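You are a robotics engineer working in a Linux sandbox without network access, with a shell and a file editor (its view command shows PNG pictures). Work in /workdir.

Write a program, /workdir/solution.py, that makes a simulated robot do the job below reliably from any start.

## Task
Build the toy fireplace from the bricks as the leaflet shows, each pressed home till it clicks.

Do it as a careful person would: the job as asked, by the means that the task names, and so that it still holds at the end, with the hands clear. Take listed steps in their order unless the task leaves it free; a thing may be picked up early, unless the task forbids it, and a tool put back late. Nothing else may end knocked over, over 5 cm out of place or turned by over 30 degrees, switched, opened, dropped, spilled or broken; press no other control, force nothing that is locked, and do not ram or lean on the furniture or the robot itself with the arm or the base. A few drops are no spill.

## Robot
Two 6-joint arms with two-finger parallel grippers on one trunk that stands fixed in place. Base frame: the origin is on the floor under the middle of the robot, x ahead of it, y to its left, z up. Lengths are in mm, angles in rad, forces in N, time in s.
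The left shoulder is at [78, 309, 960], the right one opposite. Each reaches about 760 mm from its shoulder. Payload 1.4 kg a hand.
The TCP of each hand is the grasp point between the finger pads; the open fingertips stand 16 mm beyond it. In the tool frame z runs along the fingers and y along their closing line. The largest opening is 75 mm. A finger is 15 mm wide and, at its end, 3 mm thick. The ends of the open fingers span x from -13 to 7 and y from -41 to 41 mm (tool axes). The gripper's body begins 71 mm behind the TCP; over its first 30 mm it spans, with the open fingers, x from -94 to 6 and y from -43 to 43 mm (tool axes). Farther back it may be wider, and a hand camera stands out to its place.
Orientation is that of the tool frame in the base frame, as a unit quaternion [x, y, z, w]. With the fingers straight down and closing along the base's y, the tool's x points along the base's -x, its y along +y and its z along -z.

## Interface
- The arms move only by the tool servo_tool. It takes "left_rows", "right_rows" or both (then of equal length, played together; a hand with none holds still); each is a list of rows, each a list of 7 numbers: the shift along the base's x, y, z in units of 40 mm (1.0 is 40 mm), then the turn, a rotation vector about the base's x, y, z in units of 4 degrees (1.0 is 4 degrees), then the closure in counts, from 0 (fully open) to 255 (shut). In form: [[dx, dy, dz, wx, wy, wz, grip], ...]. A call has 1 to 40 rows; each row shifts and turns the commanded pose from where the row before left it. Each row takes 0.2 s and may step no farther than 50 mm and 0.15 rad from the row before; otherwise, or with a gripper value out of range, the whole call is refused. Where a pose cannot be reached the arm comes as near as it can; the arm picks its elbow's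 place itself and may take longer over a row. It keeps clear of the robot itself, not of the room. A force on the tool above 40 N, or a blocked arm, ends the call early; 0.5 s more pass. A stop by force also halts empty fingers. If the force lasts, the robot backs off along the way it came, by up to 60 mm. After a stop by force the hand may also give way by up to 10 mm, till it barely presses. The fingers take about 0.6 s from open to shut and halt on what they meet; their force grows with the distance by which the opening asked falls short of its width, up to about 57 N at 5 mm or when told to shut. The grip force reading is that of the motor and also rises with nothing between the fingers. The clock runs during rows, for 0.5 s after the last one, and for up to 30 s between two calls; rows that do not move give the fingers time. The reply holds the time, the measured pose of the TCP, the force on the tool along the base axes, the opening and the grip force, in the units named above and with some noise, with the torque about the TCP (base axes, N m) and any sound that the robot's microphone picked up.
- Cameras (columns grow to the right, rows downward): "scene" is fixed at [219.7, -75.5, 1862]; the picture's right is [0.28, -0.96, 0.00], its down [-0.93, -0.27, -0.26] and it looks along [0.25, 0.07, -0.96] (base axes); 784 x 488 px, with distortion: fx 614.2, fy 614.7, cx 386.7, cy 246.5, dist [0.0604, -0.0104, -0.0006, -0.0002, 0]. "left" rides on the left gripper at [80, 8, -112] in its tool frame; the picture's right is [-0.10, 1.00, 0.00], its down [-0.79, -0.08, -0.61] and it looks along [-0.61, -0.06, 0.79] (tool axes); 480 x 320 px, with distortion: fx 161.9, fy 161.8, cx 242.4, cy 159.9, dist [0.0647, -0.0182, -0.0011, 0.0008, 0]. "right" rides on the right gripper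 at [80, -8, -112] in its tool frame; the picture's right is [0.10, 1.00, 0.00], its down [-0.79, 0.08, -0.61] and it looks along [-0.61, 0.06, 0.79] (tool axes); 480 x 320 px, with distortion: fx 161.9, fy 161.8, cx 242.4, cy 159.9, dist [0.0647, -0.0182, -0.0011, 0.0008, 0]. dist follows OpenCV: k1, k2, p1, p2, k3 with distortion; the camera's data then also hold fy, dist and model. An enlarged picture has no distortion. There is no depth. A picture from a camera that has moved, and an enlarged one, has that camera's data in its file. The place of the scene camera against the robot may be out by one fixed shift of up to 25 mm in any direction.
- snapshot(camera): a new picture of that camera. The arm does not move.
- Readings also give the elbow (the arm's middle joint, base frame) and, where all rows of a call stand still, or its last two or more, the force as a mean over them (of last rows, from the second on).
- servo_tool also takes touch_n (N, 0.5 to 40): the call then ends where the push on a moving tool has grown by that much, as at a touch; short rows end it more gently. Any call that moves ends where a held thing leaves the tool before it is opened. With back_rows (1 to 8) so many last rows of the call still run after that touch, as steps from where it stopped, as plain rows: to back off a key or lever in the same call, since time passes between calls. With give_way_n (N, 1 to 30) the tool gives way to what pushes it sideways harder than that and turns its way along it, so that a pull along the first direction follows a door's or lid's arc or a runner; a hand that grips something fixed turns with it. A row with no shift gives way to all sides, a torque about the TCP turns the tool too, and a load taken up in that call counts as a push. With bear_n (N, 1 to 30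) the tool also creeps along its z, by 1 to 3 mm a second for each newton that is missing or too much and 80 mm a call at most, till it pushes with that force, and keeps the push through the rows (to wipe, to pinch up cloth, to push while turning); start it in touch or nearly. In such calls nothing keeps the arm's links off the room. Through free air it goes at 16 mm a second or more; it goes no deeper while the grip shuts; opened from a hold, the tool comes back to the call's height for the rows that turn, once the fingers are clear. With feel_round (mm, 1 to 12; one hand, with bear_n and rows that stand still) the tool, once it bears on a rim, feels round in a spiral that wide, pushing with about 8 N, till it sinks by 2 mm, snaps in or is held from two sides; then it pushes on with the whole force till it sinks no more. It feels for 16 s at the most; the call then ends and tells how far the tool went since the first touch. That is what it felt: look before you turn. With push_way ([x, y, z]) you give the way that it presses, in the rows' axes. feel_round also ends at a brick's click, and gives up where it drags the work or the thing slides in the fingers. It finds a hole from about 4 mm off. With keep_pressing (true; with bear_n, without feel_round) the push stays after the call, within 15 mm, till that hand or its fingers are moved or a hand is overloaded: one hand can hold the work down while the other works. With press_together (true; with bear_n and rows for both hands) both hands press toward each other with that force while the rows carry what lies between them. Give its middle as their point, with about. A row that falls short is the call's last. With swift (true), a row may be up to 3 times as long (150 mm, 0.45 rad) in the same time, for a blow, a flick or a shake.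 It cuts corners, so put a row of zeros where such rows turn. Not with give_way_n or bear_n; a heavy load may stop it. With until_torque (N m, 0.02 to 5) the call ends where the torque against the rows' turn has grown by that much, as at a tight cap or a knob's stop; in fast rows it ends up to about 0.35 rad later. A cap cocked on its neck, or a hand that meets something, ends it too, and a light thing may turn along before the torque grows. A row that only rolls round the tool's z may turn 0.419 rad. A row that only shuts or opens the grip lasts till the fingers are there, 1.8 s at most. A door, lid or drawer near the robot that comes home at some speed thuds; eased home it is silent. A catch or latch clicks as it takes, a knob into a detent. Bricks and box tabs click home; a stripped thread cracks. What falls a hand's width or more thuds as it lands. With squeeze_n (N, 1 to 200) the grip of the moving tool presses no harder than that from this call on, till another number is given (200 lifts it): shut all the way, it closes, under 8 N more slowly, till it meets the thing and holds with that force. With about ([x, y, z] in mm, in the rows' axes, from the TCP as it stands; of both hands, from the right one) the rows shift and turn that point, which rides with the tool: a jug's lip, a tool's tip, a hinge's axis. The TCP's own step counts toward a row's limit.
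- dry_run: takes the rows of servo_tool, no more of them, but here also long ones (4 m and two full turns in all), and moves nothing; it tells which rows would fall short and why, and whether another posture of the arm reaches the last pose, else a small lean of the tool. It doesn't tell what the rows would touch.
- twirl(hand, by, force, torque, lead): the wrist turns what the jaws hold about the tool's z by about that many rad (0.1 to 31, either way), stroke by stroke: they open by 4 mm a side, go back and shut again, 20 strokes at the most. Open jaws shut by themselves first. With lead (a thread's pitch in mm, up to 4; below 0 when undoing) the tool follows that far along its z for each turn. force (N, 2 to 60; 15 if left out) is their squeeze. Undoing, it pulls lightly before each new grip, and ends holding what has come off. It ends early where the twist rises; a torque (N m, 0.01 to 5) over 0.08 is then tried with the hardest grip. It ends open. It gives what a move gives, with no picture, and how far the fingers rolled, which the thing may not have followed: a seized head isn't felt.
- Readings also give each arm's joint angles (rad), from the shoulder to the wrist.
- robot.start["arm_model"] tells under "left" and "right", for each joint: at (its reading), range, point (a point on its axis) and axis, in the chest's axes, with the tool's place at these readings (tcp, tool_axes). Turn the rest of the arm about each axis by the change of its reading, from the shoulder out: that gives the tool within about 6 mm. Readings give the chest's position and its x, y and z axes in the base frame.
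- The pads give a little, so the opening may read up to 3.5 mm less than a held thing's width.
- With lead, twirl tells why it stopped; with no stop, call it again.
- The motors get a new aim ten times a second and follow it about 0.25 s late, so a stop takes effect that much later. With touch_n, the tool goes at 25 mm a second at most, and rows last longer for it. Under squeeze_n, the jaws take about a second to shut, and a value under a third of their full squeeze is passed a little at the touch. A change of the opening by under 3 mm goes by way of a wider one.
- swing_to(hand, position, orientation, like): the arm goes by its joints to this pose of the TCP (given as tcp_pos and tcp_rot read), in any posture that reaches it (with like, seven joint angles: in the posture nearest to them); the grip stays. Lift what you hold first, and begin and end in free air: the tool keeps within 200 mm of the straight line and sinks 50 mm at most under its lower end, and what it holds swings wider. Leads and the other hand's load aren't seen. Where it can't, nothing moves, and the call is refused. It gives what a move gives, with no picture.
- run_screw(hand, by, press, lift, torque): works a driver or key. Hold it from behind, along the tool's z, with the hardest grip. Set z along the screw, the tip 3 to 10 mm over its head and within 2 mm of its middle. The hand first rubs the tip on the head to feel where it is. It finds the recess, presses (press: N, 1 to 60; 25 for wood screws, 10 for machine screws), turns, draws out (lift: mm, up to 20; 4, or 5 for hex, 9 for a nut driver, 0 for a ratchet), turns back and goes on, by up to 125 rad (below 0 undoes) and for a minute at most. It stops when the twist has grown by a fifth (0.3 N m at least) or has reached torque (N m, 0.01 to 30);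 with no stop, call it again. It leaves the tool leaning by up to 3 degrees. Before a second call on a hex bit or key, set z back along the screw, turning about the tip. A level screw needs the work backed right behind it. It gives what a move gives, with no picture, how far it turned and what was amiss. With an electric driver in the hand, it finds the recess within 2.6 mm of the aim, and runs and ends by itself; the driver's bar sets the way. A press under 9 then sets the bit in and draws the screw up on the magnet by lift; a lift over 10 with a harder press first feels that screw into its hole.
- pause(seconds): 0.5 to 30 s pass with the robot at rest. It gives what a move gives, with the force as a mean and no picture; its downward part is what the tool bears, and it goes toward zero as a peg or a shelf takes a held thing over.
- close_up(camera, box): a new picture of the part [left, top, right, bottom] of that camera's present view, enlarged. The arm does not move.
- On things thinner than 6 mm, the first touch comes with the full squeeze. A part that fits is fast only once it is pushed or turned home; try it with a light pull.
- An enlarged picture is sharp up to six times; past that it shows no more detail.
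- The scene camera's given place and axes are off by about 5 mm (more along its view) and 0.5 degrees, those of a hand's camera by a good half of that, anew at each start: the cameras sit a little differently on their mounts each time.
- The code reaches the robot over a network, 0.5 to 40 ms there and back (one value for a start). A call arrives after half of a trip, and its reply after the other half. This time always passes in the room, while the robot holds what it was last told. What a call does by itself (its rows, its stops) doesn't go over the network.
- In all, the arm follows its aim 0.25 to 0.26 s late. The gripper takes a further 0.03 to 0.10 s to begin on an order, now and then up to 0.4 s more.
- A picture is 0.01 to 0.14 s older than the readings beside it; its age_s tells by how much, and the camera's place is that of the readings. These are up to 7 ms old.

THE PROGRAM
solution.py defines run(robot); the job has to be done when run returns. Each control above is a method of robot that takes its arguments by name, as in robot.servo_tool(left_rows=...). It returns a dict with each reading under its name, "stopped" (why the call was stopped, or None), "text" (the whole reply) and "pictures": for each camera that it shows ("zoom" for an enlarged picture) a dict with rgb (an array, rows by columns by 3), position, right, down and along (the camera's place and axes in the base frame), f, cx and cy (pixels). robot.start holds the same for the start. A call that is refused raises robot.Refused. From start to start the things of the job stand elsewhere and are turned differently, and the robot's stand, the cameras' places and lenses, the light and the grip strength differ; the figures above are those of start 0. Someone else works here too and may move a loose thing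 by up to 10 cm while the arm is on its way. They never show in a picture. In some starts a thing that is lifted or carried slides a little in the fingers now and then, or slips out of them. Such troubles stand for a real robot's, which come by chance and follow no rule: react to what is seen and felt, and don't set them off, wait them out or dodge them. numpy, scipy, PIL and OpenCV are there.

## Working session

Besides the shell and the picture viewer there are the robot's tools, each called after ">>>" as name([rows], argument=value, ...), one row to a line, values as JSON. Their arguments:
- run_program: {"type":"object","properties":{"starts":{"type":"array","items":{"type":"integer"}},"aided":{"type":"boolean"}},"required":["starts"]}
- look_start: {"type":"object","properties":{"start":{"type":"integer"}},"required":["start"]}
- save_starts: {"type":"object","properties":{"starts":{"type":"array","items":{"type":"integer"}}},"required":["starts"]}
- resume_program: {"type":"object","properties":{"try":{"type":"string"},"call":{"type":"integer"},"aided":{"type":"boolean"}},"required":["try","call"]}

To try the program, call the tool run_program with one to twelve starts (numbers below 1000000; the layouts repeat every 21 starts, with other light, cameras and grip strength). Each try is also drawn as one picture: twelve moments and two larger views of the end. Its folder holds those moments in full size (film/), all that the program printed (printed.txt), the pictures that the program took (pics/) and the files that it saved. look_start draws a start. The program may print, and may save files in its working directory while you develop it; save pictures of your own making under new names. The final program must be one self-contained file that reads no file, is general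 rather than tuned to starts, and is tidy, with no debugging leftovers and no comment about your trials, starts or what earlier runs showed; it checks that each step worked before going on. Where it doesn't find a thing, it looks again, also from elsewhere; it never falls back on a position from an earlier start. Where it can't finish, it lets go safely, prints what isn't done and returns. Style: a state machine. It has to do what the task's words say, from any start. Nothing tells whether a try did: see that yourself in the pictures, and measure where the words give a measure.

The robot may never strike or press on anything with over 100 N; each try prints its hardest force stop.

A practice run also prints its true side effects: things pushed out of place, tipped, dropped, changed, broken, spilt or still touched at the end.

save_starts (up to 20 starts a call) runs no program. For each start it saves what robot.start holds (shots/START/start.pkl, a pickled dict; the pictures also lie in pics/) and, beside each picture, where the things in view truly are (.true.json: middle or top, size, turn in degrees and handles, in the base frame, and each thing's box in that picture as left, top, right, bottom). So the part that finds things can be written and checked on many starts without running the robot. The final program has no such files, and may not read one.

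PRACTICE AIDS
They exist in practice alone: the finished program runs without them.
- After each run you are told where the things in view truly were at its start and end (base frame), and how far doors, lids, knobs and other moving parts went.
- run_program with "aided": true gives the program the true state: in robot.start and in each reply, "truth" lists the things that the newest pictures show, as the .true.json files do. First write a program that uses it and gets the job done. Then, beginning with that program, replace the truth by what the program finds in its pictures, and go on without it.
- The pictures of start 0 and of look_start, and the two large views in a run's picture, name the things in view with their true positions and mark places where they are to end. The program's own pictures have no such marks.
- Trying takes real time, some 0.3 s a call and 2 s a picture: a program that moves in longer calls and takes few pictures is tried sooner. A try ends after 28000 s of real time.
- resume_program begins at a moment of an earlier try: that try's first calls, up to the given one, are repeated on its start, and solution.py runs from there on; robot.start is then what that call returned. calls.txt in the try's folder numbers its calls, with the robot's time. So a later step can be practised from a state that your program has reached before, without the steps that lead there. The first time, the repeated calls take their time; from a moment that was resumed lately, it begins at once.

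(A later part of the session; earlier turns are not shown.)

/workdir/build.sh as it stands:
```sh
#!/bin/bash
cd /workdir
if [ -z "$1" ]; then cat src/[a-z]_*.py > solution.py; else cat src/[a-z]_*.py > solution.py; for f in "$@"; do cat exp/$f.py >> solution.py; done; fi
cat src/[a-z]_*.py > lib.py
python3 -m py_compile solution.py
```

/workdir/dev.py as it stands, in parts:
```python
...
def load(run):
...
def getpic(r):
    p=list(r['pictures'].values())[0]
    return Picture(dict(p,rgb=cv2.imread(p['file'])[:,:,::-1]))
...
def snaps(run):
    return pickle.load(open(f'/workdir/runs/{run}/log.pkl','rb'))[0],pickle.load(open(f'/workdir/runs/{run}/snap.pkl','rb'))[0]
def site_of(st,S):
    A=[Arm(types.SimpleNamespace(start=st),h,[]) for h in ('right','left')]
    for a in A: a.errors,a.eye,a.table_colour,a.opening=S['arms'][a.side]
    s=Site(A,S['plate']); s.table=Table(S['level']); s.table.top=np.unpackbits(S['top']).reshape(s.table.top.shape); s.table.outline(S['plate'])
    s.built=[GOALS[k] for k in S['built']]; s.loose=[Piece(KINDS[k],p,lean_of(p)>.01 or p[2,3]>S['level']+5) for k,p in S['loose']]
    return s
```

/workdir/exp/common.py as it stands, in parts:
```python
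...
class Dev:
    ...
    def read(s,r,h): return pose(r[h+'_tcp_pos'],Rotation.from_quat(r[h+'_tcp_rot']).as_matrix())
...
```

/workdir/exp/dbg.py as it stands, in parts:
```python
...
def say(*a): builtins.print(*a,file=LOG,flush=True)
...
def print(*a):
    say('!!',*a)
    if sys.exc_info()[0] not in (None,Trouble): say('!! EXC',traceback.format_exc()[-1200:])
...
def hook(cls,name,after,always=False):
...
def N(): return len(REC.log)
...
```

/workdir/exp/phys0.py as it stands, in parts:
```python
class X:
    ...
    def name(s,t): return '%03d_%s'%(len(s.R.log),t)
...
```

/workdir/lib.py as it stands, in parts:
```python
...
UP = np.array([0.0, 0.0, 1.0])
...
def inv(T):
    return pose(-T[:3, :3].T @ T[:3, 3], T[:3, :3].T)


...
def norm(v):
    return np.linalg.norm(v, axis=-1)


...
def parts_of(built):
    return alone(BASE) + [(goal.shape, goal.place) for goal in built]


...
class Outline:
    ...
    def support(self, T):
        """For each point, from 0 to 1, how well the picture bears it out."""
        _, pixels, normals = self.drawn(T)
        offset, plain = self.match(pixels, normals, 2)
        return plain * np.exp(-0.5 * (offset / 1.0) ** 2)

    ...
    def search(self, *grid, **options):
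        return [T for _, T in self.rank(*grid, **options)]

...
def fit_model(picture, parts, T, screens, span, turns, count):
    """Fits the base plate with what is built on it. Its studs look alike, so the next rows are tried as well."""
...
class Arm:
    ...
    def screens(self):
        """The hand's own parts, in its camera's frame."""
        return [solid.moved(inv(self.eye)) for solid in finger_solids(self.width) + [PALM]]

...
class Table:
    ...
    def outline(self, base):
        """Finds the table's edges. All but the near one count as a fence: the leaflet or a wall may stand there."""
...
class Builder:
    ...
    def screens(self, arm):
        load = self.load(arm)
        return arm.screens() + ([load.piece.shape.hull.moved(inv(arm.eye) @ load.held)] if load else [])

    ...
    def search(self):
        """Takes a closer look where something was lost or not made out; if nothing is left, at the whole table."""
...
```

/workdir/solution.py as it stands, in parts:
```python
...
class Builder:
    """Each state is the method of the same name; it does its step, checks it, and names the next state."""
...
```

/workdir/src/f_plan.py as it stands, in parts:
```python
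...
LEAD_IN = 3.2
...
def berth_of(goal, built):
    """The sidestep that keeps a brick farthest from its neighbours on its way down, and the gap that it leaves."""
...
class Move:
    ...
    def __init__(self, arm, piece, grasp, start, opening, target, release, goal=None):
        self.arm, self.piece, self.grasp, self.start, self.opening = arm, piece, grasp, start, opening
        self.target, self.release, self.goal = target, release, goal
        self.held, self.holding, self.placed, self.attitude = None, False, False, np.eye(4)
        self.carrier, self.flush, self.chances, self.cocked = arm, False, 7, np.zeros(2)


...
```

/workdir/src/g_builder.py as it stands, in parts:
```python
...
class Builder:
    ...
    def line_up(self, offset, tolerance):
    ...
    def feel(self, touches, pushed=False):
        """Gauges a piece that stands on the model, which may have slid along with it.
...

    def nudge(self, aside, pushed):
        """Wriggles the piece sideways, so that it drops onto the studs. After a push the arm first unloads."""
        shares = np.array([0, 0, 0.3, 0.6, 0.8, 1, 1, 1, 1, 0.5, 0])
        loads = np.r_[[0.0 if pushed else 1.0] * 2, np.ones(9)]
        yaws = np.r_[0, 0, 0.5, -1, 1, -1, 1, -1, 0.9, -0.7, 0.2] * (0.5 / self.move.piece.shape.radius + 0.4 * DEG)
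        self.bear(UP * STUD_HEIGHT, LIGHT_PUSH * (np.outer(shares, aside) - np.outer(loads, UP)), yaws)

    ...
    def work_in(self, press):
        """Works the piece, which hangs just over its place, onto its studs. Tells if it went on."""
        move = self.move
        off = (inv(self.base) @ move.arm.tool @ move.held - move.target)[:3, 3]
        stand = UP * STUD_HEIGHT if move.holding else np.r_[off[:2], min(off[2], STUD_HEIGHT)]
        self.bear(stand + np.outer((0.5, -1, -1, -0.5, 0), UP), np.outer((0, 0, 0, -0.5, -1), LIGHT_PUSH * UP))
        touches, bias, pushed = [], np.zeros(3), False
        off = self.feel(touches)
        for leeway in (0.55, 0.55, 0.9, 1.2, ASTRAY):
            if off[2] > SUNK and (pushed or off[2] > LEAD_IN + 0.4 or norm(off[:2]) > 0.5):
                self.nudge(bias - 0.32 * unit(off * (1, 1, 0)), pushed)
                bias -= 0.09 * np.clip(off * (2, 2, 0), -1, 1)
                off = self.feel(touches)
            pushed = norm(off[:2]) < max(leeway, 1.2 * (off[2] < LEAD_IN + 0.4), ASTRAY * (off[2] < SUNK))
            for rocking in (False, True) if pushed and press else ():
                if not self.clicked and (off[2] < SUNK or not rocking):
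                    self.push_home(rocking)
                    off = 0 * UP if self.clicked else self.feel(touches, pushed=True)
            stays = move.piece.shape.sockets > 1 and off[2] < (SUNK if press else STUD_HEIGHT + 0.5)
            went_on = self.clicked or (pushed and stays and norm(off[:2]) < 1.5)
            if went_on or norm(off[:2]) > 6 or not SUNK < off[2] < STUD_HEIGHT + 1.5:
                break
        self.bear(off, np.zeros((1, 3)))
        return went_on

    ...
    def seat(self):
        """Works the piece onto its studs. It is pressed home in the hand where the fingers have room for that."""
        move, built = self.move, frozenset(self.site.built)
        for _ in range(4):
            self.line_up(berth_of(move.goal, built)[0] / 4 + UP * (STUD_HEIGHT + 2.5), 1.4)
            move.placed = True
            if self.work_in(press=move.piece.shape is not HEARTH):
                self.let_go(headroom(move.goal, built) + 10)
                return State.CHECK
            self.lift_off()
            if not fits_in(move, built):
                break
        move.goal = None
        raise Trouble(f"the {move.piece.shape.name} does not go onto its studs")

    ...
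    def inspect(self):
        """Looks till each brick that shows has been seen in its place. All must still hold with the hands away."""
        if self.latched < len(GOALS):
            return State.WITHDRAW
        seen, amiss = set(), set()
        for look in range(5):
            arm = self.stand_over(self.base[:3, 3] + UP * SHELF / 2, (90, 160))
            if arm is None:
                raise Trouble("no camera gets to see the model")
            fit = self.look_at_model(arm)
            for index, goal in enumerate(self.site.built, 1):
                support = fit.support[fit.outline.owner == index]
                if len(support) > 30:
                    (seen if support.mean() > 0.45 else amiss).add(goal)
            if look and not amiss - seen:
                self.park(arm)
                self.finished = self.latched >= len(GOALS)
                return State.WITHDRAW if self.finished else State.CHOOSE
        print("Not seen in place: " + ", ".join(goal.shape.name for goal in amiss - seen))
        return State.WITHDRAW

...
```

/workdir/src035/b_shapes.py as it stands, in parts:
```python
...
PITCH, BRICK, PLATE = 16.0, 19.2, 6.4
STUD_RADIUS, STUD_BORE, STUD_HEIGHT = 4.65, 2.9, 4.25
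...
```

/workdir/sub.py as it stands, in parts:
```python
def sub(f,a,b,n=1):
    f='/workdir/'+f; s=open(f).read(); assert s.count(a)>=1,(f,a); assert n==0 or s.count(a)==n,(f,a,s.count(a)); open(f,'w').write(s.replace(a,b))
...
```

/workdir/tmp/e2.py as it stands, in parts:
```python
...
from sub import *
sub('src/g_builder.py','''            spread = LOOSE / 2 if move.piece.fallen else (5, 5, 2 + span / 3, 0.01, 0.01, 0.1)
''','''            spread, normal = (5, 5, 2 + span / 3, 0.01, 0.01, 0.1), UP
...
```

View /workdir/tmp/a.png

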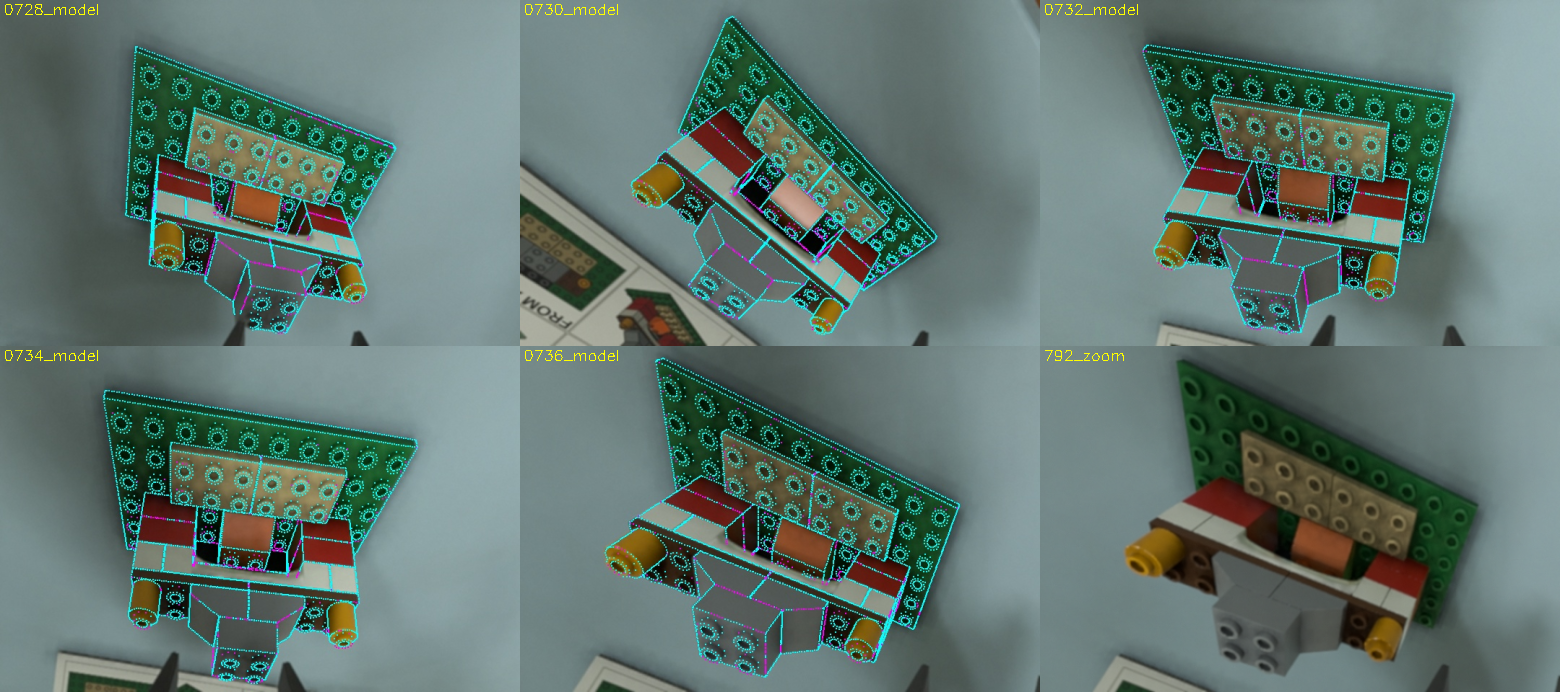

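```bash
cd /workdir && cat > tmp/i80.py <<'E'
import sys; sys.path.insert(0,'/workdir')
from dev import *
import re
for run in ('038_start80','038_start83','038_start86','038_start91'):
  st,L=load(run); _,SN=snaps(run); n0,S=SN[-1]; s=site_of(st,S)
  for n in range(n0+1,len(L)+1):
    if L[n-1][0]!='close_up': continue
    a=[a for a in s.arms if a.side==L[n-1][1]['camera']][0]
    p=getpic(L[n-1][2]); a.read=p.read@inv(a.mount); a.width=40
    fit=fit_model(p,parts_of(s.built),inv(a.camera)@s.plate.place,a.screens(),13,turns=3,count=3)
    print(run[-2:],n,' '.join('%s%d/%.0f'%(g.shape.name[:2],(fit.outline.owner==i).sum(),100*fit.support[fit.outline.owner==i].mean() if (fit.outline.owner==i).any() else 0) for i,g in enumerate(s.built,1)))
E
./py tmp/i80.py; awk '/^===== 4 beige.*GOAL/{p=1} /^===== 5/{p=0} p' runs/038_start85/log.txt | cut -c1-150 | grep -v sight
```

```text
80 728 bl15/69 bl0/0 or127/72 be432/82 be399/81 re109/60 re135/64 re108/65 re152/71 wh59/73 wh147/73 wh127/68 br243/78 br268/79 gr99/59 gr177/57 ye137/78 ye139/78 gr307/65
80 730 bl98/50 bl56/38 or197/73 be415/78 be415/74 re127/60 re127/65 re128/63 re128/62 wh60/74 wh166/62 wh60/75 br259/70 br232/73 gr144/66 gr136/74 ye137/75 ye137/77 gr295/64
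80 732 bl28/65 bl0/0 or201/65 be402/79 be430/85 re135/79 re125/59 re154/81 re118/63 wh127/74 wh153/74 wh59/72 br252/76 br231/79 gr177/62 gr105/64 ye136/69 ye136/74 gr337/65
80 734 bl108/54 bl56/42 or241/68 be392/84 be400/81 re128/61 re132/58 re125/65 re127/55 wh59/78 wh162/69 wh64/82 br224/77 br207/82 gr114/65 gr156/76 ye137/73 ye136/76 gr330/66
80 736 bl22/34 bl0/0 or164/69 be398/81 be432/81 re134/60 re117/56 re152/73 re113/62 wh127/69 wh147/74 wh59/73 br257/83 br237/76 gr177/63 gr100/61 ye137/70 ye137/77 gr339/66
83 750 bl140/77 bl363/80 or115/82 be47/83 be45/79 re83/76 re92/72 re85/75 re101/76 wh61/89 wh154/92 wh59/88 br256/89 br261/90 gr114/77 gr151/84 ye137/87 ye136/81 gr335/79
83 752 bl176/70 bl381/77 or103/83 be51/88 be41/72 re94/82 re75/73 re94/82 re80/77 wh59/88 wh152/91 wh67/91 br244/89 br267/88 gr177/82 gr100/78 ye134/84 ye136/86 gr335/79
86 788 bl15/64 bl0/0 or127/69 be432/89 be399/87 re109/69 re135/67 re108/69 re152/77 wh59/81 wh147/85 wh127/78 br243/84 br268/88 gr98/65 gr177/66 ye137/83 gr316/70 ye138/83
86 790 bl96/61 bl56/47 or195/81 be415/88 be415/82 re126/64 re126/69 re129/68 re129/69 wh60/82 wh166/79 wh60/86 br260/80 br226/84 gr145/73 gr133/77 ye137/81 gr294/68 ye137/81
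91 751 bl31/59 bl0/0 or130/85 be399/92 be430/89 re113/67 re112/73 re109/74 re109/78 wh59/83 wh152/85 wh60/90 br219/90 br236/85 gr120/74 gr149/79 ye140/81 ye139/85 gr340/81
91 753 bl17/60 bl0/0 or191/77 be428/91 be397/89 re134/75 re125/73 re152/79 re119/74 wh59/82 wh148/86 wh126/87 br252/85 br224/84 gr94/75 gr177/72 ye137/82 ye136/83 gr325/75
===== 4 beige 2x3 plate right spin 0 tilt 10 [6.0 0.0 4.2] [399 -121 -0] GOAL
258 PICK -> CARRY
    260 hand [0.82] [0.9 0.1 1.3 -0.0 0.2 -0.0] w 30.7
    261 model [0.88] [513.4 -258.9 737.9] 12.5
    264 gauge [0.84 0.91] [3.31 -2.89 10.45] [-0.2 -0.0 -0.1] [513.0 -259.2 738.0] 12.4 H [0.6 0.1 1.6 -0.1 0.1 -0.1]
264 CARRY -> SEAT
    266 gauge [0.83 0.91] [0.53 -0.94 4.34] [0.3 0.2 -0.1] [513.2 -259.2 738.7] 12.4 H [0.5 0.0 1.7 -0.1 0.2 -0.1]
    268 gauge [0.84 0.91] [0.11 -0.82 4.37] [0.1 -0.2 -0.2] [512.7 -257.9 737.6] 12.6 H [0.4 0.0 1.8 -0.2 0.2 -0.2]
    269 nudge [-0.04 0.32 0.00] 0.3
    270 gauge [0.83 0.92] [-0.07 -0.03 3.37] [0.8 0.3 0.0] [511.3 -256.5 737.5] 12.6 H [0.4 0.0 1.8 -0.2 0.3 -0.1]
    play 273 right ['heard: pop']
273 SEAT -> CHECK
    274 gauge [0.84 0.29 0.95] [-0.02 -0.02 3.25] [0.7 0.0 0.1] [513.0 -259.6 739.1] 11.7
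274 CHECK -> PRESS
    276 gauge [0.84 0.48 0.95] [-0.10 -0.02 3.37] [0.7 0.1 0.1] [513.1 -261.6 738.3] 11.5
    278 gauge [0.82 0.94 0.95] [-0.28 -0.06 3.62] [0.8 0.2 0.0] [512.8 -261.1 738.0] 11.6
    280 gauge [0.83 0.44 0.93] [-0.27 -0.04 3.63] [0.7 0.1 0.0] [512.7 -259.5 737.9] 11.8
    283 gauge [0.82 0.92 0.92] [-0.36 -0.09 3.62] [0.1 0.2 -0.0] [512.6 -260.3 737.4] 11.7
    284 nudge [0.31 0.08 0.00] 0.3
    285 gauge [0.82 0.93 0.92] [-0.20 -0.06 3.44] [0.0 -0.1 -0.0] [513.5 -260.3 737.3] 11.6
    286 push 4 []
    287 gauge [0.83 0.91 0.91] [-0.43 -0.10 0.57] [-0.3 -0.1 -0.1] [513.7 -260.3 737.2] 11.7
    288 rock 4 []
    289 gauge [0.83 0.93 0.93] [-0.38 -0.10 0.53] [-0.3 -0.1 -0.1] [513.5 -260.2 736.7] 11.6
291 PRESS -> CHECK
    292 gauge [0.85 0.94 0.94] [-0.16 -0.06 0.27] [-0.2 -0.2 0.0] [514.2 -261.1 738.4] 11.5
292 CHECK -> PRESS
    294 gauge [0.87 0.58 0.94] [0.06 -0.20 -0.23] [-0.7 -0.3 0.0] [512.5 -261.5 739.0] 11.5
    296 gauge [0.86 0.93 0.93] [0.07 -0.30 -0.27] [-0.8 -0.4 0.1] [512.4 -260.5 738.3] 11.6
    298 gauge [0.86 0.89 0.89] [0.06 -0.25 -0.21] [-0.7 -0.5 0.0] [512.5 -261.0 738.7] 11.6
    300 gauge [0.86 0.56 0.90] [0.11 -0.31 -0.26] [-0.8 -0.5 0.1] [511.8 -262.5 737.8] 11.5
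    301 push 4 []
    302 gauge [0.86 0.88 0.89] [0.11 -0.33 -0.34] [-0.8 -0.6 0.1] [512.2 -262.9 737.4] 11.5
    303 rock 4 []
    304 gauge [0.86 0.88 0.90] [0.09 -0.31 -0.33] [-0.8 -0.5 0.1] [512.0 -262.0 737.3] 11.6
306 PRESS -> CHECK
    307 gauge [0.87 0.93 0.94] [0.05 -0.20 -0.29] [-0.7 -0.2 0.0] [512.1 -260.6 739.0] 11.6
307 CHECK -> PRESS
    309 gauge [0.84 0.89 0.96] [-0.37 -0.06 0.45] [-0.2 -0.1 -0.0] [514.4 -259.0 738.5] 11.7
    311 gauge [0.83 0.95 0.95] [-0.45 -0.07 0.41] [-0.2 -0.0 -0.0] [514.1 -259.0 738.0] 11.8
    313 gauge [0.81 0.93 0.94] [-0.57 -0.10 0.51] [-0.2 -0.1 -0.1] [514.3 -259.7 738.5] 11.7
    315 gauge [0.82 0.88 0.91] [-0.62 -0.11 0.55] [-0.2 -0.1 -0.1] [513.7 -260.4 737.5] 11.6
    316 push 4 []
    317 gauge [0.81 0.91 0.91] [-0.56 -0.10 0.51] [-0.1 -0.1 -0.1] [513.4 -261.4 736.8] 11.6
    318 rock 4 []
    319 gauge [0.81 0.91 0.91] [-0.53 -0.12 0.50] [-0.3 -0.1 -0.1] [513.5 -261.4 736.9] 11.5
321 PRESS -> CHECK
    322 gauge [0.83 0.96 0.96] [-0.20 -0.05 0.24] [-0.2 -0.1 -0.0] [514.5 -261.1 738.7] 11.5
322 CHECK -> CHOOSE
322 CHOOSE -> MEND
322 MEND -> PRESS
    324 gauge [0.89 0.53 0.95] [0.08 0.04 0.06] [0.4 -0.3 -0.2] [512.7 -258.2 738.2] 11.8
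    326 gauge [0.90 0.91 0.92] [0.11 0.15 -0.11] [0.5 -0.6 -0.3] [512.4 -258.2 738.4] 11.8
    328 gauge [0.89 0.89 0.90] [0.12 0.15 -0.08] [0.6 -0.6 -0.3] [512.5 -258.4 738.1] 11.8
    330 gauge [0.89 0.88 0.89] [0.13 0.14 -0.07] [0.5 -0.6 -0.3] [511.8 -258.3 737.6] 11.7
    331 push 4 []
    332 gauge [0.89 0.89 0.89] [0.12 0.11 -0.01] [0.5 -0.5 -0.2] [511.7 -257.7 737.4] 11.8
    333 rock 4 []
    334 gauge [0.89 0.88 0.89] [0.14 0.14 -0.08] [0.5 -0.5 -0.2] [511.8 -257.3 737.2] 11.8
336 PRESS -> CHECK
    337 gauge [0.88 0.52 0.94] [0.08 0.08 -0.02] [0.4 -0.4 -0.1] [512.5 -258.3 738.2] 11.8
337 CHECK -> CHOOSE
337 CHOOSE -> MEND
337 MEND -> PRESS
    339 gauge [0.84 0.46 0.94] [-0.01 -0.05 0.04] [-0.5 -0.0 -0.1] [513.1 -261.1 738.0] 11.5
    341 gauge [0.85 0.93 0.93] [0.06 -0.08 0.20] [-0.4 -0.4 -0.1] [513.1 -260.9 738.3] 11.6
    343 gauge [0.86 0.92 0.92] [0.05 -0.10 0.33] [-0.4 -0.5 -0.1] [513.2 -260.6 738.1] 11.6
    345 gauge [0.86 0.91 0.92] [0.06 -0.10 0.30] [-0.4 -0.5 -0.1] [513.3 -261.0 737.6] 11.6
    346 push 4 []
    347 gauge [0.85 0.90 0.91] [0.09 -0.08 0.23] [-0.2 -0.5 -0.1] [512.7 -260.4 736.9] 11.6
    348 rock 4 []
    349 gauge [0.86 0.92 0.92] [0.11 -0.06 0.23] [-0.2 -0.6 -0.1] [513.1 -261.5 737.5] 11.5
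351 PRESS -> CHECK
    352 gauge [0.84 0.94 0.95] [0.06 -0.04 -0.08] [-0.3 -0.1 -0.1] [512.8 -261.2 738.5] 11.5
352 CHECK -> CHOOSE
352 CHOOSE -> MEND
352 MEND -> PRESS
    354 gauge [0.87 0.82 0.88] [0.12 -0.30 0.09] [-0.3 -0.3 0.1] [512.6 -259.8 738.1] 11.7
    356 gauge [0.89 0.90 0.91] [0.12 -0.23 0.19] [-0.3 -0.4 0.2] [513.2 -259.4 738.9] 11.7
    358 gauge [0.89 0.90 0.90] [0.01 -0.16 0.41] [-0.1 -0.4 0.2] [512.7 -259.6 738.3] 11.7
    360 gauge [0.89 0.87 0.88] [0.10 -0.26 0.20] [-0.3 -0.4 0.2] [512.8 -259.8 738.0] 11.7
    361 push 4 []
    362 gauge [0.89 0.89 0.89] [0.04 -0.08 0.28] [-0.4 -0.5 0.4] [513.1 -260.4 737.4] 11.6
    363 rock 4 []
    364 gauge [0.89 0.89 0.90] [-0.01 -0.02 0.41] [-0.3 -0.5 0.5] [513.2 -260.4 737.3] 11.6
366 PRESS -> CHECK
    367 gauge [0.88 0.86 0.88] [0.17 -0.35 -0.23] [-1.1 -0.3 0.0] [512.6 -261.1 738.8] 11.5
367 CHECK -> CHOOSE
367 CHOOSE -> MEND
367 MEND -> PRESS
    369 gauge [0.91 0.85 0.84] [0.06 0.51 2.07] [-0.0 0.2 0.0] [511.8 -262.2 738.3] 11.4
    371 gauge [0.91 0.85 0.82] [0.02 0.45 1.89] [-0.1 -0.0 0.1] [511.7 -261.4 738.0] 11.6
    373 gauge [0.91 0.82 0.81] [0.03 0.45 1.83] [0.0 -0.0 0.1] [511.5 -261.0 737.7] 11.6
    375 gauge [0.90 0.58 0.82] [-0.06 0.44 1.73] [0.1 0.2 0.0] [511.8 -262.2 737.8] 11.5
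    376 push 5 ['click']
378 PRESS -> CHECK
    379 gauge [0.90 0.84 0.85] [-0.04 1.04 0.92] [0.9 0.2 0.0] [511.8 -261.4 738.4] 11.6
379 CHECK -> CHOOSE
379 CHOOSE -> PICK
```

```bash
cd /workdir && ./py - <<'E'
from sub import sub
sub('src/g_builder.py','support.mean() > 0.45 else amiss','support.mean() > 0.35 else amiss')
E
awk '/^===== 13 brown.*GOAL/{p=1} /^===== 14/{p=0} p' runs/038_start86/log.txt | cut -c1-150 | grep -v sight | sed 's/\[[0-9.]* [-0-9.]* 7[0-9.]*\]//' ; head -8 runs/038_start88/log.txt
```

```text
===== 13 brown 2x4 plate right spin 0 tilt 0 [0.0 0.0 3.0] [420 60 150] GOAL
534 PICK -> CARRY
    536 hand [0.88] [0.3 0.0 0.5 -0.1 -0.7 -0.1] w 30.8
    537 model [0.85]  -91.9
    540 gauge [0.88 0.87] [3.85 0.12 10.04] [0.1 0.1 -0.2]  -91.8 H [0.2 0.0 0.6 -0.1 -0.7 -0.1]
540 CARRY -> SEAT
    542 gauge [0.88 0.87]  [0.2 0.1 -0.4] [524.1 -185.9 739.3] -91.6 H [0.3 0.0 0.5 -0.0 -0.7 -0.1]
    544 gauge [0.88 0.89] [0.22 1.28 6.87] [0.3 0.0 0.0]  -91.5 H [0.2 0.0 0.6 -0.0 -0.8 -0.1]
    546 gauge [0.88 0.87] [-0.40 0.71 4.82] [-0.0 1.2 0.1]  -91.5 H [0.3 0.0 0.6 -0.0 0.2 -0.1]
    547 nudge [0.14 -0.29 0.00] 0.3
    548 gauge [0.88 0.87] [-0.42 -0.27 4.60] [-0.6 1.2 -0.0]  -91.6 H [0.4 0.0 0.5 0.1 1.3 -0.0]
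    549 push 13 []
    550 gauge [0.89 0.84] [-0.26 -0.29 4.22] [-0.1 1.2 -0.1]  -91.7 H [0.4 0.0 0.7 0.2 2.3 -0.1]
    551 nudge [0.27 0.15 0.00] 0.3
    552 gauge [0.89 0.85] [-0.23 0.37 4.45] [-0.2 1.3 -0.1]  -91.6 H [0.2 0.0 0.9 0.3 3.2 -0.1]
    553 push 13 []
    554 gauge [0.89 0.86] [-0.14 0.40 4.38] [0.1 1.2 -0.0]  -91.6 H [0.2 0.1 1.1 0.5 4.3 -0.0]
    555 nudge [0.17 -0.35 0.00] 0.4
    556 gauge [0.89 0.85] [-0.19 -0.19 4.46] [-0.5 1.2 -0.1]  -91.5 H [0.2 0.1 1.1 0.6 5.3 -0.0]
    557 push 13 []
    558 gauge [0.89 0.85] [-0.05 -0.17 4.17] [0.0 1.1 -0.1]  -91.6 H [0.3 0.1 1.2 0.7 6.6 -0.1]
    559 nudge [0.22 0.20 0.00] 0.3
    560 gauge [0.89 0.85] [-0.05 0.15 4.30] [-0.3 1.2 0.0]  -91.5 H [0.1 0.1 1.3 0.8 7.5 -0.0]
    561 push 13 []
    562 gauge [0.90 0.84] [0.10 0.18 4.20] [-0.2 1.0 -0.0]  -91.5 H [0.2 0.1 1.4 0.8 8.5 -0.1]
    563 nudge [-0.02 -0.36 0.00] 0.4
    564 gauge [0.89 0.84] [-0.93 0.04 4.47] [-0.5 1.1 0.0]  -91.5 H [0.1 0.1 1.6 0.8 9.3 -0.0]
    565 push 13 []
    566 gauge [0.90 0.84] [-0.86 0.08 4.25] [-0.1 1.2 0.0]  -91.5 H [0.1 0.1 1.7 0.8 10.3 -0.0]
    569 gauge [0.90 0.86] [-1.78 1.63 9.23] [-0.0 0.7 0.1]  -91.6 H [-0.2 0.1 2.0 0.9 10.6 -0.1]
    571 gauge [0.89 0.87] [-0.30 -0.13 5.95] [-0.5 0.3 0.2]  -91.6 H [-0.5 0.1 2.3 0.8 10.9 0.0]
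    573 gauge [0.89 0.87] [-0.27 -0.33 5.14] [0.2 1.0 -0.1]  -91.5 H [-0.6 0.1 2.5 0.8 11.5 -0.0]
    574 nudge [0.12 0.30 0.00] 0.3
    575 gauge [0.90 0.85] [-0.06 -0.16 4.61] [-0.2 1.4 -0.0]  -91.6 H [-0.4 0.1 2.4 0.8 12.5 -0.0]
    576 push 13 []
    577 gauge [0.90 0.84] [0.33 -0.14 4.26] [0.0 1.2 -0.1]  -91.7 H [-0.2 0.1 2.2 0.8 13.5 -0.1]
    578 nudge [-0.27 0.18 0.00] 0.3
    579 gauge [0.90 0.84] [0.00 -0.20 4.35] [-0.0 1.3 -0.2]  -91.5 H [-0.3 0.1 2.3 0.8 14.3 -0.0]
    580 push 13 []
    581 gauge [0.89 0.83] [0.25 -0.15 4.25] [0.0 1.1 -0.2]  -91.7 H [-0.1 0.1 2.4 0.7 15.3 -0.1]
    582 nudge [-0.31 0.25 0.00] 0.4
    583 gauge [0.88 0.86] [1.02 0.00 2.38] [0.1 0.3 -0.1]  -91.6 H [-0.4 0.1 2.6 0.7 15.6 -0.1]
    584 push 13 []
    585 gauge [0.89 0.86] [0.21 -0.03 2.54] [-0.1 0.5 -0.0]  -91.6 H [-1.0 0.0 3.4 0.7 16.0 -0.0]
    586 nudge [-0.40 0.14 0.00] 0.4
    587 gauge [0.87 0.86] [0.16 0.05 2.83] [0.3 0.4 0.1]  -92.0 H [-1.0 0.0 3.4 0.7 16.1 0.0]
    588 push 13 []
    589 gauge [0.87 0.86] [-0.00 0.04 2.81] [-0.0 0.2 0.1]  -92.1 H [-1.1 0.0 3.5 0.7 16.2 0.0]
    590 nudge [-0.44 0.04 0.00] 0.4
    591 gauge [0.87 0.86] [0.01 0.08 2.99] [0.0 0.3 0.2]  -92.6 H [-1.1 0.0 3.5 0.7 16.2 0.0]
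    592 push 13 []
    593 gauge [0.87 0.86] [0.01 0.12 2.70] [-0.2 0.2 0.1]  -92.7 H [-1.1 -0.0 3.5 0.6 16.2 0.0]
    596 gauge [0.87 0.85] [0.08 0.12 2.64] [-0.2 0.2 0.1]  -92.7 H [-1.1 -0.0 3.5 0.7 16.2 0.0]
    598 gauge [0.88 0.86] [-0.07 0.13 2.77] [-0.2 0.3 0.1]  -92.8 H [-1.1 -0.0 3.6 0.7 16.2 0.0]
599 SEAT -> None
!! SEAT: the brown 2x4 plate clings to the studs
602 RECOVER -> PRESS
    604 gauge [0.85 0.69 0.87] [0.59 0.44 3.44] [0.5 0.0 -0.0]  -92.5
    606 gauge [0.85 0.83 0.84] [0.23 0.40 2.88] [0.5 0.5 0.0]  -92.5
    608 gauge [0.85 0.83 0.83] [0.20 0.36 2.87] [0.4 0.6 0.0]  -92.5
    610 gauge [0.85 0.80 0.81] [0.42 0.37 3.18] [0.3 0.4 -0.1]  -92.6
    611 nudge [-0.24 -0.21 0.00] 0.3
    612 gauge [0.85 0.81 0.81] [0.21 0.22 2.92] [-0.4 0.6 0.1]  -92.6
    613 push 14 ['click']
615 PRESS -> CHECK
    616 gauge [0.85 0.91 0.92] [-0.07 0.34 -0.09] [0.7 0.3 -0.0]  -92.6
616 CHECK -> CHOOSE
616 CHOOSE -> PICK
9 FIND_PLATE -> CALIBRATE
40 CALIBRATE -> None
  base [433.8 -12.5 742.6 0.0 0.0 174.8]
!! CALIBRATE: the sights of the base plate do not agree
40 RECOVER -> FIND_PLATE
49 FIND_PLATE -> CALIBRATE
80 CALIBRATE -> SURVEY
  base [433.9 -26.0 738.7 0.0 0.0 174.7]
```

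```bash
cd /workdir && cat > tmp/perch.py <<'E'
import re,glob,numpy as np
for want in ('13 brown','4 beige'):
  print(want)
  for f in sorted(glob.glob('/workdir/runs/03[468]*/log.txt')):
    t=open(f).read()
    for m in re.finditer(r'===== %s.*GOAL\n(.*?)(?======|\Z)'%want.replace(' ',' '),t.replace('\n','\n'),re.S):
        pass
    blocks=re.split(r'(?======)',t)
    for b in blocks:
        if not b.startswith('===== '+want) or 'GOAL' not in b.split('\n')[0]: continue
        out=[];s=None
        for l in b.split('\n'):
            if 'SEAT ->' in l: break
            g=re.search(r'gauge \[.*?\] \[(.*?)\] \[(.*?)\]',l)
            if g:
                o=np.array(g[1].split(),float); a=np.array(g[2].split(),float)
                if s is None: s=np.sign(o[0])
                if o[2]<5.7: out.append('(%.1f z%.1f p%.1f)'%(s*o[0],o[2],a[1]))
            elif 'nudge' in l: out.append('n')
            elif 'push' in l: out.append('P' if 'click' in l else 'p')
        if len(out)>3: print(f.split('/')[-2][-2:],''.join(out)[:230])
E
./py tmp/perch.py; sed -n '/^def berth_of/,/^def blind/p' src/f_plan.py
```

```text
13 brown
41 (1.0 z3.9 p-0.0)p(0.5 z3.5 p-0.3)n(-0.4 z2.9 p-0.2)P
48 (0.2 z3.8 p0.2)n(-0.6 z2.9 p0.0)P
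53 (-0.3 z4.2 p-0.1)n(-0.2 z3.1 p-0.3)P
54 (1.5 z4.4 p0.2)n(-0.0 z3.4 p0.1)P
55 (0.1 z4.3 p0.1)n(-0.2 z3.2 p0.2)P
69 (0.2 z4.2 p-0.1)n(0.0 z3.1 p0.0)P
72 (-1.4 z4.8 p1.0)n(-1.0 z4.7 p0.9)n(-0.9 z4.3 p1.1)p(-0.0 z3.2 p0.5)n(-1.6 z3.6 p1.0)n(-2.0 z4.3 p1.4)n(-1.9 z4.4 p1.1)p(-1.7 z4.2 p1.2)(-0.5 z5.7 p0.4)n(-0.8 z5.5 p0.3)n(-0.4 z5.1 p0.6)p(0.2 z4.1 p1.0)n(0.1 z4.5 p0.9)p(0.4 z4.1 p1
72 (-0.5 z5.5 p0.2)(-0.5 z5.3 p0.2)n(1.9 z3.0 p-0.2)n(0.4 z2.3 p0.4)P
76 (0.0 z4.3 p-0.0)n(-0.1 z3.3 p0.0)P
77 (1.3 z4.0 p-0.1)n(-0.5 z2.9 p0.2)P
79 (0.5 z3.9 p-0.0)n(0.1 z3.1 p0.2)P
82 (0.1 z3.9 p-0.5)n(0.3 z3.0 p-0.3)P
84 (-0.3 z4.2 p-0.1)n(-0.2 z3.0 p-0.2)P
86 (-0.4 z4.8 p1.2)n(-0.4 z4.6 p1.2)p(-0.3 z4.2 p1.2)n(-0.2 z4.5 p1.3)p(-0.1 z4.4 p1.2)n(-0.2 z4.5 p1.2)p(-0.1 z4.2 p1.1)n(-0.1 z4.3 p1.2)p(0.1 z4.2 p1.0)n(-0.9 z4.5 p1.1)p(-0.9 z4.2 p1.2)(-0.3 z5.1 p1.0)n(-0.1 z4.6 p1.4)p(0.3 z4.3 p
89 (1.4 z4.3 p-0.3)n(0.6 z4.2 p-0.1)n(-0.1 z2.9 p0.0)P
4 beige
54 (1.1 z4.4 p-0.1)n(0.9 z4.5 p-0.1)n(-0.1 z3.3 p-0.5)
76 (1.5 z4.1 p-0.0)(1.7 z4.1 p0.1)n(1.4 z4.2 p0.1)n(0.1 z3.2 p-0.6)
82 (0.5 z4.4 p0.2)(0.9 z3.9 p0.0)n(0.1 z3.0 p-0.1)
83 (3.5 z5.4 p0.3)(1.8 z5.6 p0.3)(0.7 z4.0 p0.4)n(0.1 z3.2 p0.1)
85 (0.5 z4.3 p0.2)(0.1 z4.4 p-0.2)n(-0.1 z3.4 p0.3)
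88 (-0.0 z5.2 p0.0)(0.6 z4.1 p0.3)n(0.4 z4.1 p0.2)n(0.1 z2.8 p-0.4)
def berth_of(goal, built):
    """The sidestep that keeps a brick farthest from its neighbours on its way down, and the gap that it leaves."""
    points, options = neighbours_of(goal, built), []
    for step in 2.8 * np.array(list(itertools.product((0, 1, -1), (0, 1, -1), (0,)))):
        beside = np.abs(carry(inv(shift(*step) @ goal.place), points)[:, :2]) - goal.shape.half
        options.append((step, beside.max(1).min(initial=3.2)))
    return max(options, key=lambda option: option[1] - 0.1 * norm(option[0]))


def headroom(goal, built):
    """How high over its goal a brick is clear of all that is built."""
    top = max(place[2, 3] + shape.height for shape, place in parts_of(built)) + STUD_HEIGHT
    return top + 14 - goal.place[2, 3]


def blindness(shape, place, tool, things):
```

```bash
cd /workdir && ./py - <<'E'
from sub import sub
f='src/g_builder.py'
sub(f,'''    def nudge(self, aside, pushed):''','''    def perched(self, off):
        """Whether a plate in the hand leans as it does with one end on its neighbour's edge."""
        move, shape = self.move, self.move.piece.shape
        away = np.sign(berth_of(move.goal, frozenset(self.site.built))[0][:2])
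        rise = (inv(self.base) @ move.arm.tool @ move.held)[:2, 2] * away * shape.half
        return move.holding and shape.height < BRICK and off[2] > LEAD_IN + 0.4 and rise.max() > 0.45

    def nudge(self, aside, pushed):''')
sub(f,'''        stand = UP * STUD_HEIGHT if move.holding else''','''        stand = move.aside + UP * STUD_HEIGHT if move.holding else''')
sub(f,'''                off = self.feel(touches)
            pushed = norm(off[:2])''','''                off = self.feel(touches)
            if self.perched(off):
                move.aside += 0.3 * berth_of(move.goal, frozenset(self.site.built))[0]
                break
            pushed = norm(off[:2])''')
sub(f,'''        touches, bias, pushed = [], np.zeros(3), False
''','''        touches, bias, pushed, went_on = [], np.zeros(3), False, False
''')
sub(f,'''            self.line_up(berth_of(move.goal, built)[0] / 4 + UP''','''            self.line_up(move.aside + berth_of(move.goal, built)[0] / 4 + UP''')
sub('src/f_plan.py','''        self.carrier, self.flush, self.chances, self.cocked = arm, False, 7, np.zeros(2)
''','''        self.carrier, self.flush, self.chances = arm, False, 7
        self.aside, self.cocked = np.zeros(3), np.zeros(2)
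''')
E
grep -n "BRICK\b" src/b_shapes.py | head -5; grep -n "self.half" src/b_shapes.py | head -3; awk '/^===== 16 yellow.*GOAL/{p=1} /^===== 17/{p=0} p' runs/038_start80/log.txt | cut -c1-150 | grep -v sight | sed 's/\[[0-9.]* [-0-9.]* 7[34][0-9.]*\]//'
```

```text
4:PITCH, BRICK, PLATE = 16.0, 19.2, 6.4
110:BLACK = Shape("black 1x4 brick", (0.1, -0.01, -0.09, -1.1), 4, 1, BRICK, seam=0.35)
111:FLAME = Shape("orange sloped brick", (0.85, 0.07, -0.92, -0.15), 2, 2, BRICK, "slope")
113:RED = Shape("red 2x2 brick", (0.92, -0.38, -0.54, -0.48), 2, 2, BRICK)
114:ARCH = Shape("white arch", IVORY, 6, 2, BRICK, "arch")
50:        self.half = a, b = np.array([nx, ny]) * PITCH / 2 - seam
95:        rim = np.array([(1, 1, 0), (1, -1, 0), (-1, -1, 0), (-1, 1, 0)]) * np.r_[self.half - WALL, 0]
===== 16 yellow round brick right spin 0 tilt 0 [-1.5 0.0 9.5] [379 16 0] GOAL
617 PICK -> CARRY
    619 hand [0.68] [0.5 0.1 -1.1 0.2 1.2 0.0] w 14.5
    620 model [0.71]  -89.8
    623 gauge [0.70 0.73 0.73] [1.40 0.70 12.73] [0.4 -0.3 0.2]  -89.8 H [0.3 0.1 -1.0 0.3 1.5 0.0]
623 CARRY -> SEAT
    625 gauge [0.76 0.71 0.74] [0.67 0.50 7.71] [0.3 0.0 0.2]  -89.8 H [0.3 0.1 -1.0 0.2 1.7 0.0]
    627 gauge [0.70 0.73 0.73] [-0.44 1.24 2.98] [0.1 0.4 -0.1]  -89.8 H [0.2 0.1 -1.0 0.3 1.8 0.0]
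    628 nudge [-0.01 -0.32 0.00] 0.3
    629 gauge [0.69 0.73 0.72] [-0.02 1.64 4.11] [0.0 0.3 0.6]  -89.7 H [-0.4 -0.1 0.0 0.4 1.8 0.0]
    630 nudge [-0.02 -0.41 0.00] 0.4
    631 gauge [0.66 0.73 0.72] [0.12 0.05 0.47] [-1.1 0.6 -0.1]  -89.1 H [-0.3 0.0 -0.0 0.5 1.7 0.0]
    632 push 16 []
    633 gauge [0.62 0.70 0.70] [-0.90 -1.05 -2.11] [0.4 -0.1 -0.3]  -89.0 H [0.8 0.3 -2.0 0.4 2.4 0.0]
    634 rock 16 []
    635 gauge [0.69 0.69 0.70] [-0.73 -1.04 -1.69] [-0.5 0.2 -0.1]  -89.3 H [0.8 0.3 -2.0 0.5 2.4 0.0]
    639 model [0.72]  -89.4
    640 gauge [0.69 0.68 0.68] [-0.72 -1.10 -1.88] [-0.4 -1.4 0.1]  -89.4 H [0.8 0.3 -2.0 0.5 2.4 0.0]
    640 gauge  [-0.72 -1.10 -1.88] [-0.4 -1.4 0.1]  -89.4 H [0.8 0.3 -2.0 0.5 2.4 0.0]
    642 gauge [0.78 0.71 0.71] [-0.74 -1.11 -1.98] [-0.4 -2.1 0.1]  -89.6 H [0.8 0.3 -2.0 0.6 2.5 0.0]
643 SEAT -> None
!! SEAT: the yellow round brick clings to the studs
646 RECOVER -> PRESS
    648 gauge [0.74 0.34 0.87] [-1.51 0.12 6.42] [-1.2 1.3 -0.4]  -89.1
    650 gauge [0.80 0.55 1.00] [-0.13 0.91 6.48] [0.3 -0.1 -0.6]  -88.8
    652 gauge [0.80 0.45 0.85] [-2.20 -0.12 7.15] [0.2 -0.3 -0.5]  -88.9
    655 gauge [0.79 0.63 1.00] [-1.85 -1.38 2.19] [0.3 -0.5 0.1]  -89.1
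    656 nudge [0.26 0.19 0.00] 0.3
    657 gauge [0.79 0.73 1.00] [-1.38 -0.67 2.07] [0.3 -0.5 0.8]  -89.5
659 PRESS -> CHECK
    660 gauge [0.79 0.74 0.83] [-0.73 0.05 2.12] [0.2 -0.2 -0.0]  -89.4
660 CHECK -> CHOOSE
660 CHOOSE -> PICK
```

```bash
cd /workdir && cat > exp/perch.py <<'E'
_carry=Builder.carry
def carry_(b):
    r=_carry(b); m=b.move
    if m.piece.shape.height<BRICK and len(b.site.built) in (4,13) and not m.piece.failures:
        m.aside=-0.3*berth_of(m.goal,frozenset(b.site.built))[0]*(1,0,0)
    return r
Builder.carry=carry_
E
cat >> exp/dbg.py <<'E'
hook(Builder,'perched',lambda b,r,off: r and say('   ',N(),'PERCHED'))
E
awk 'length>120' src/*.py; ./build.sh rec dbg cfg perch && ./py -c "import ast;ast.parse(open('solution.py').read())"
```

```text
(no output)
```

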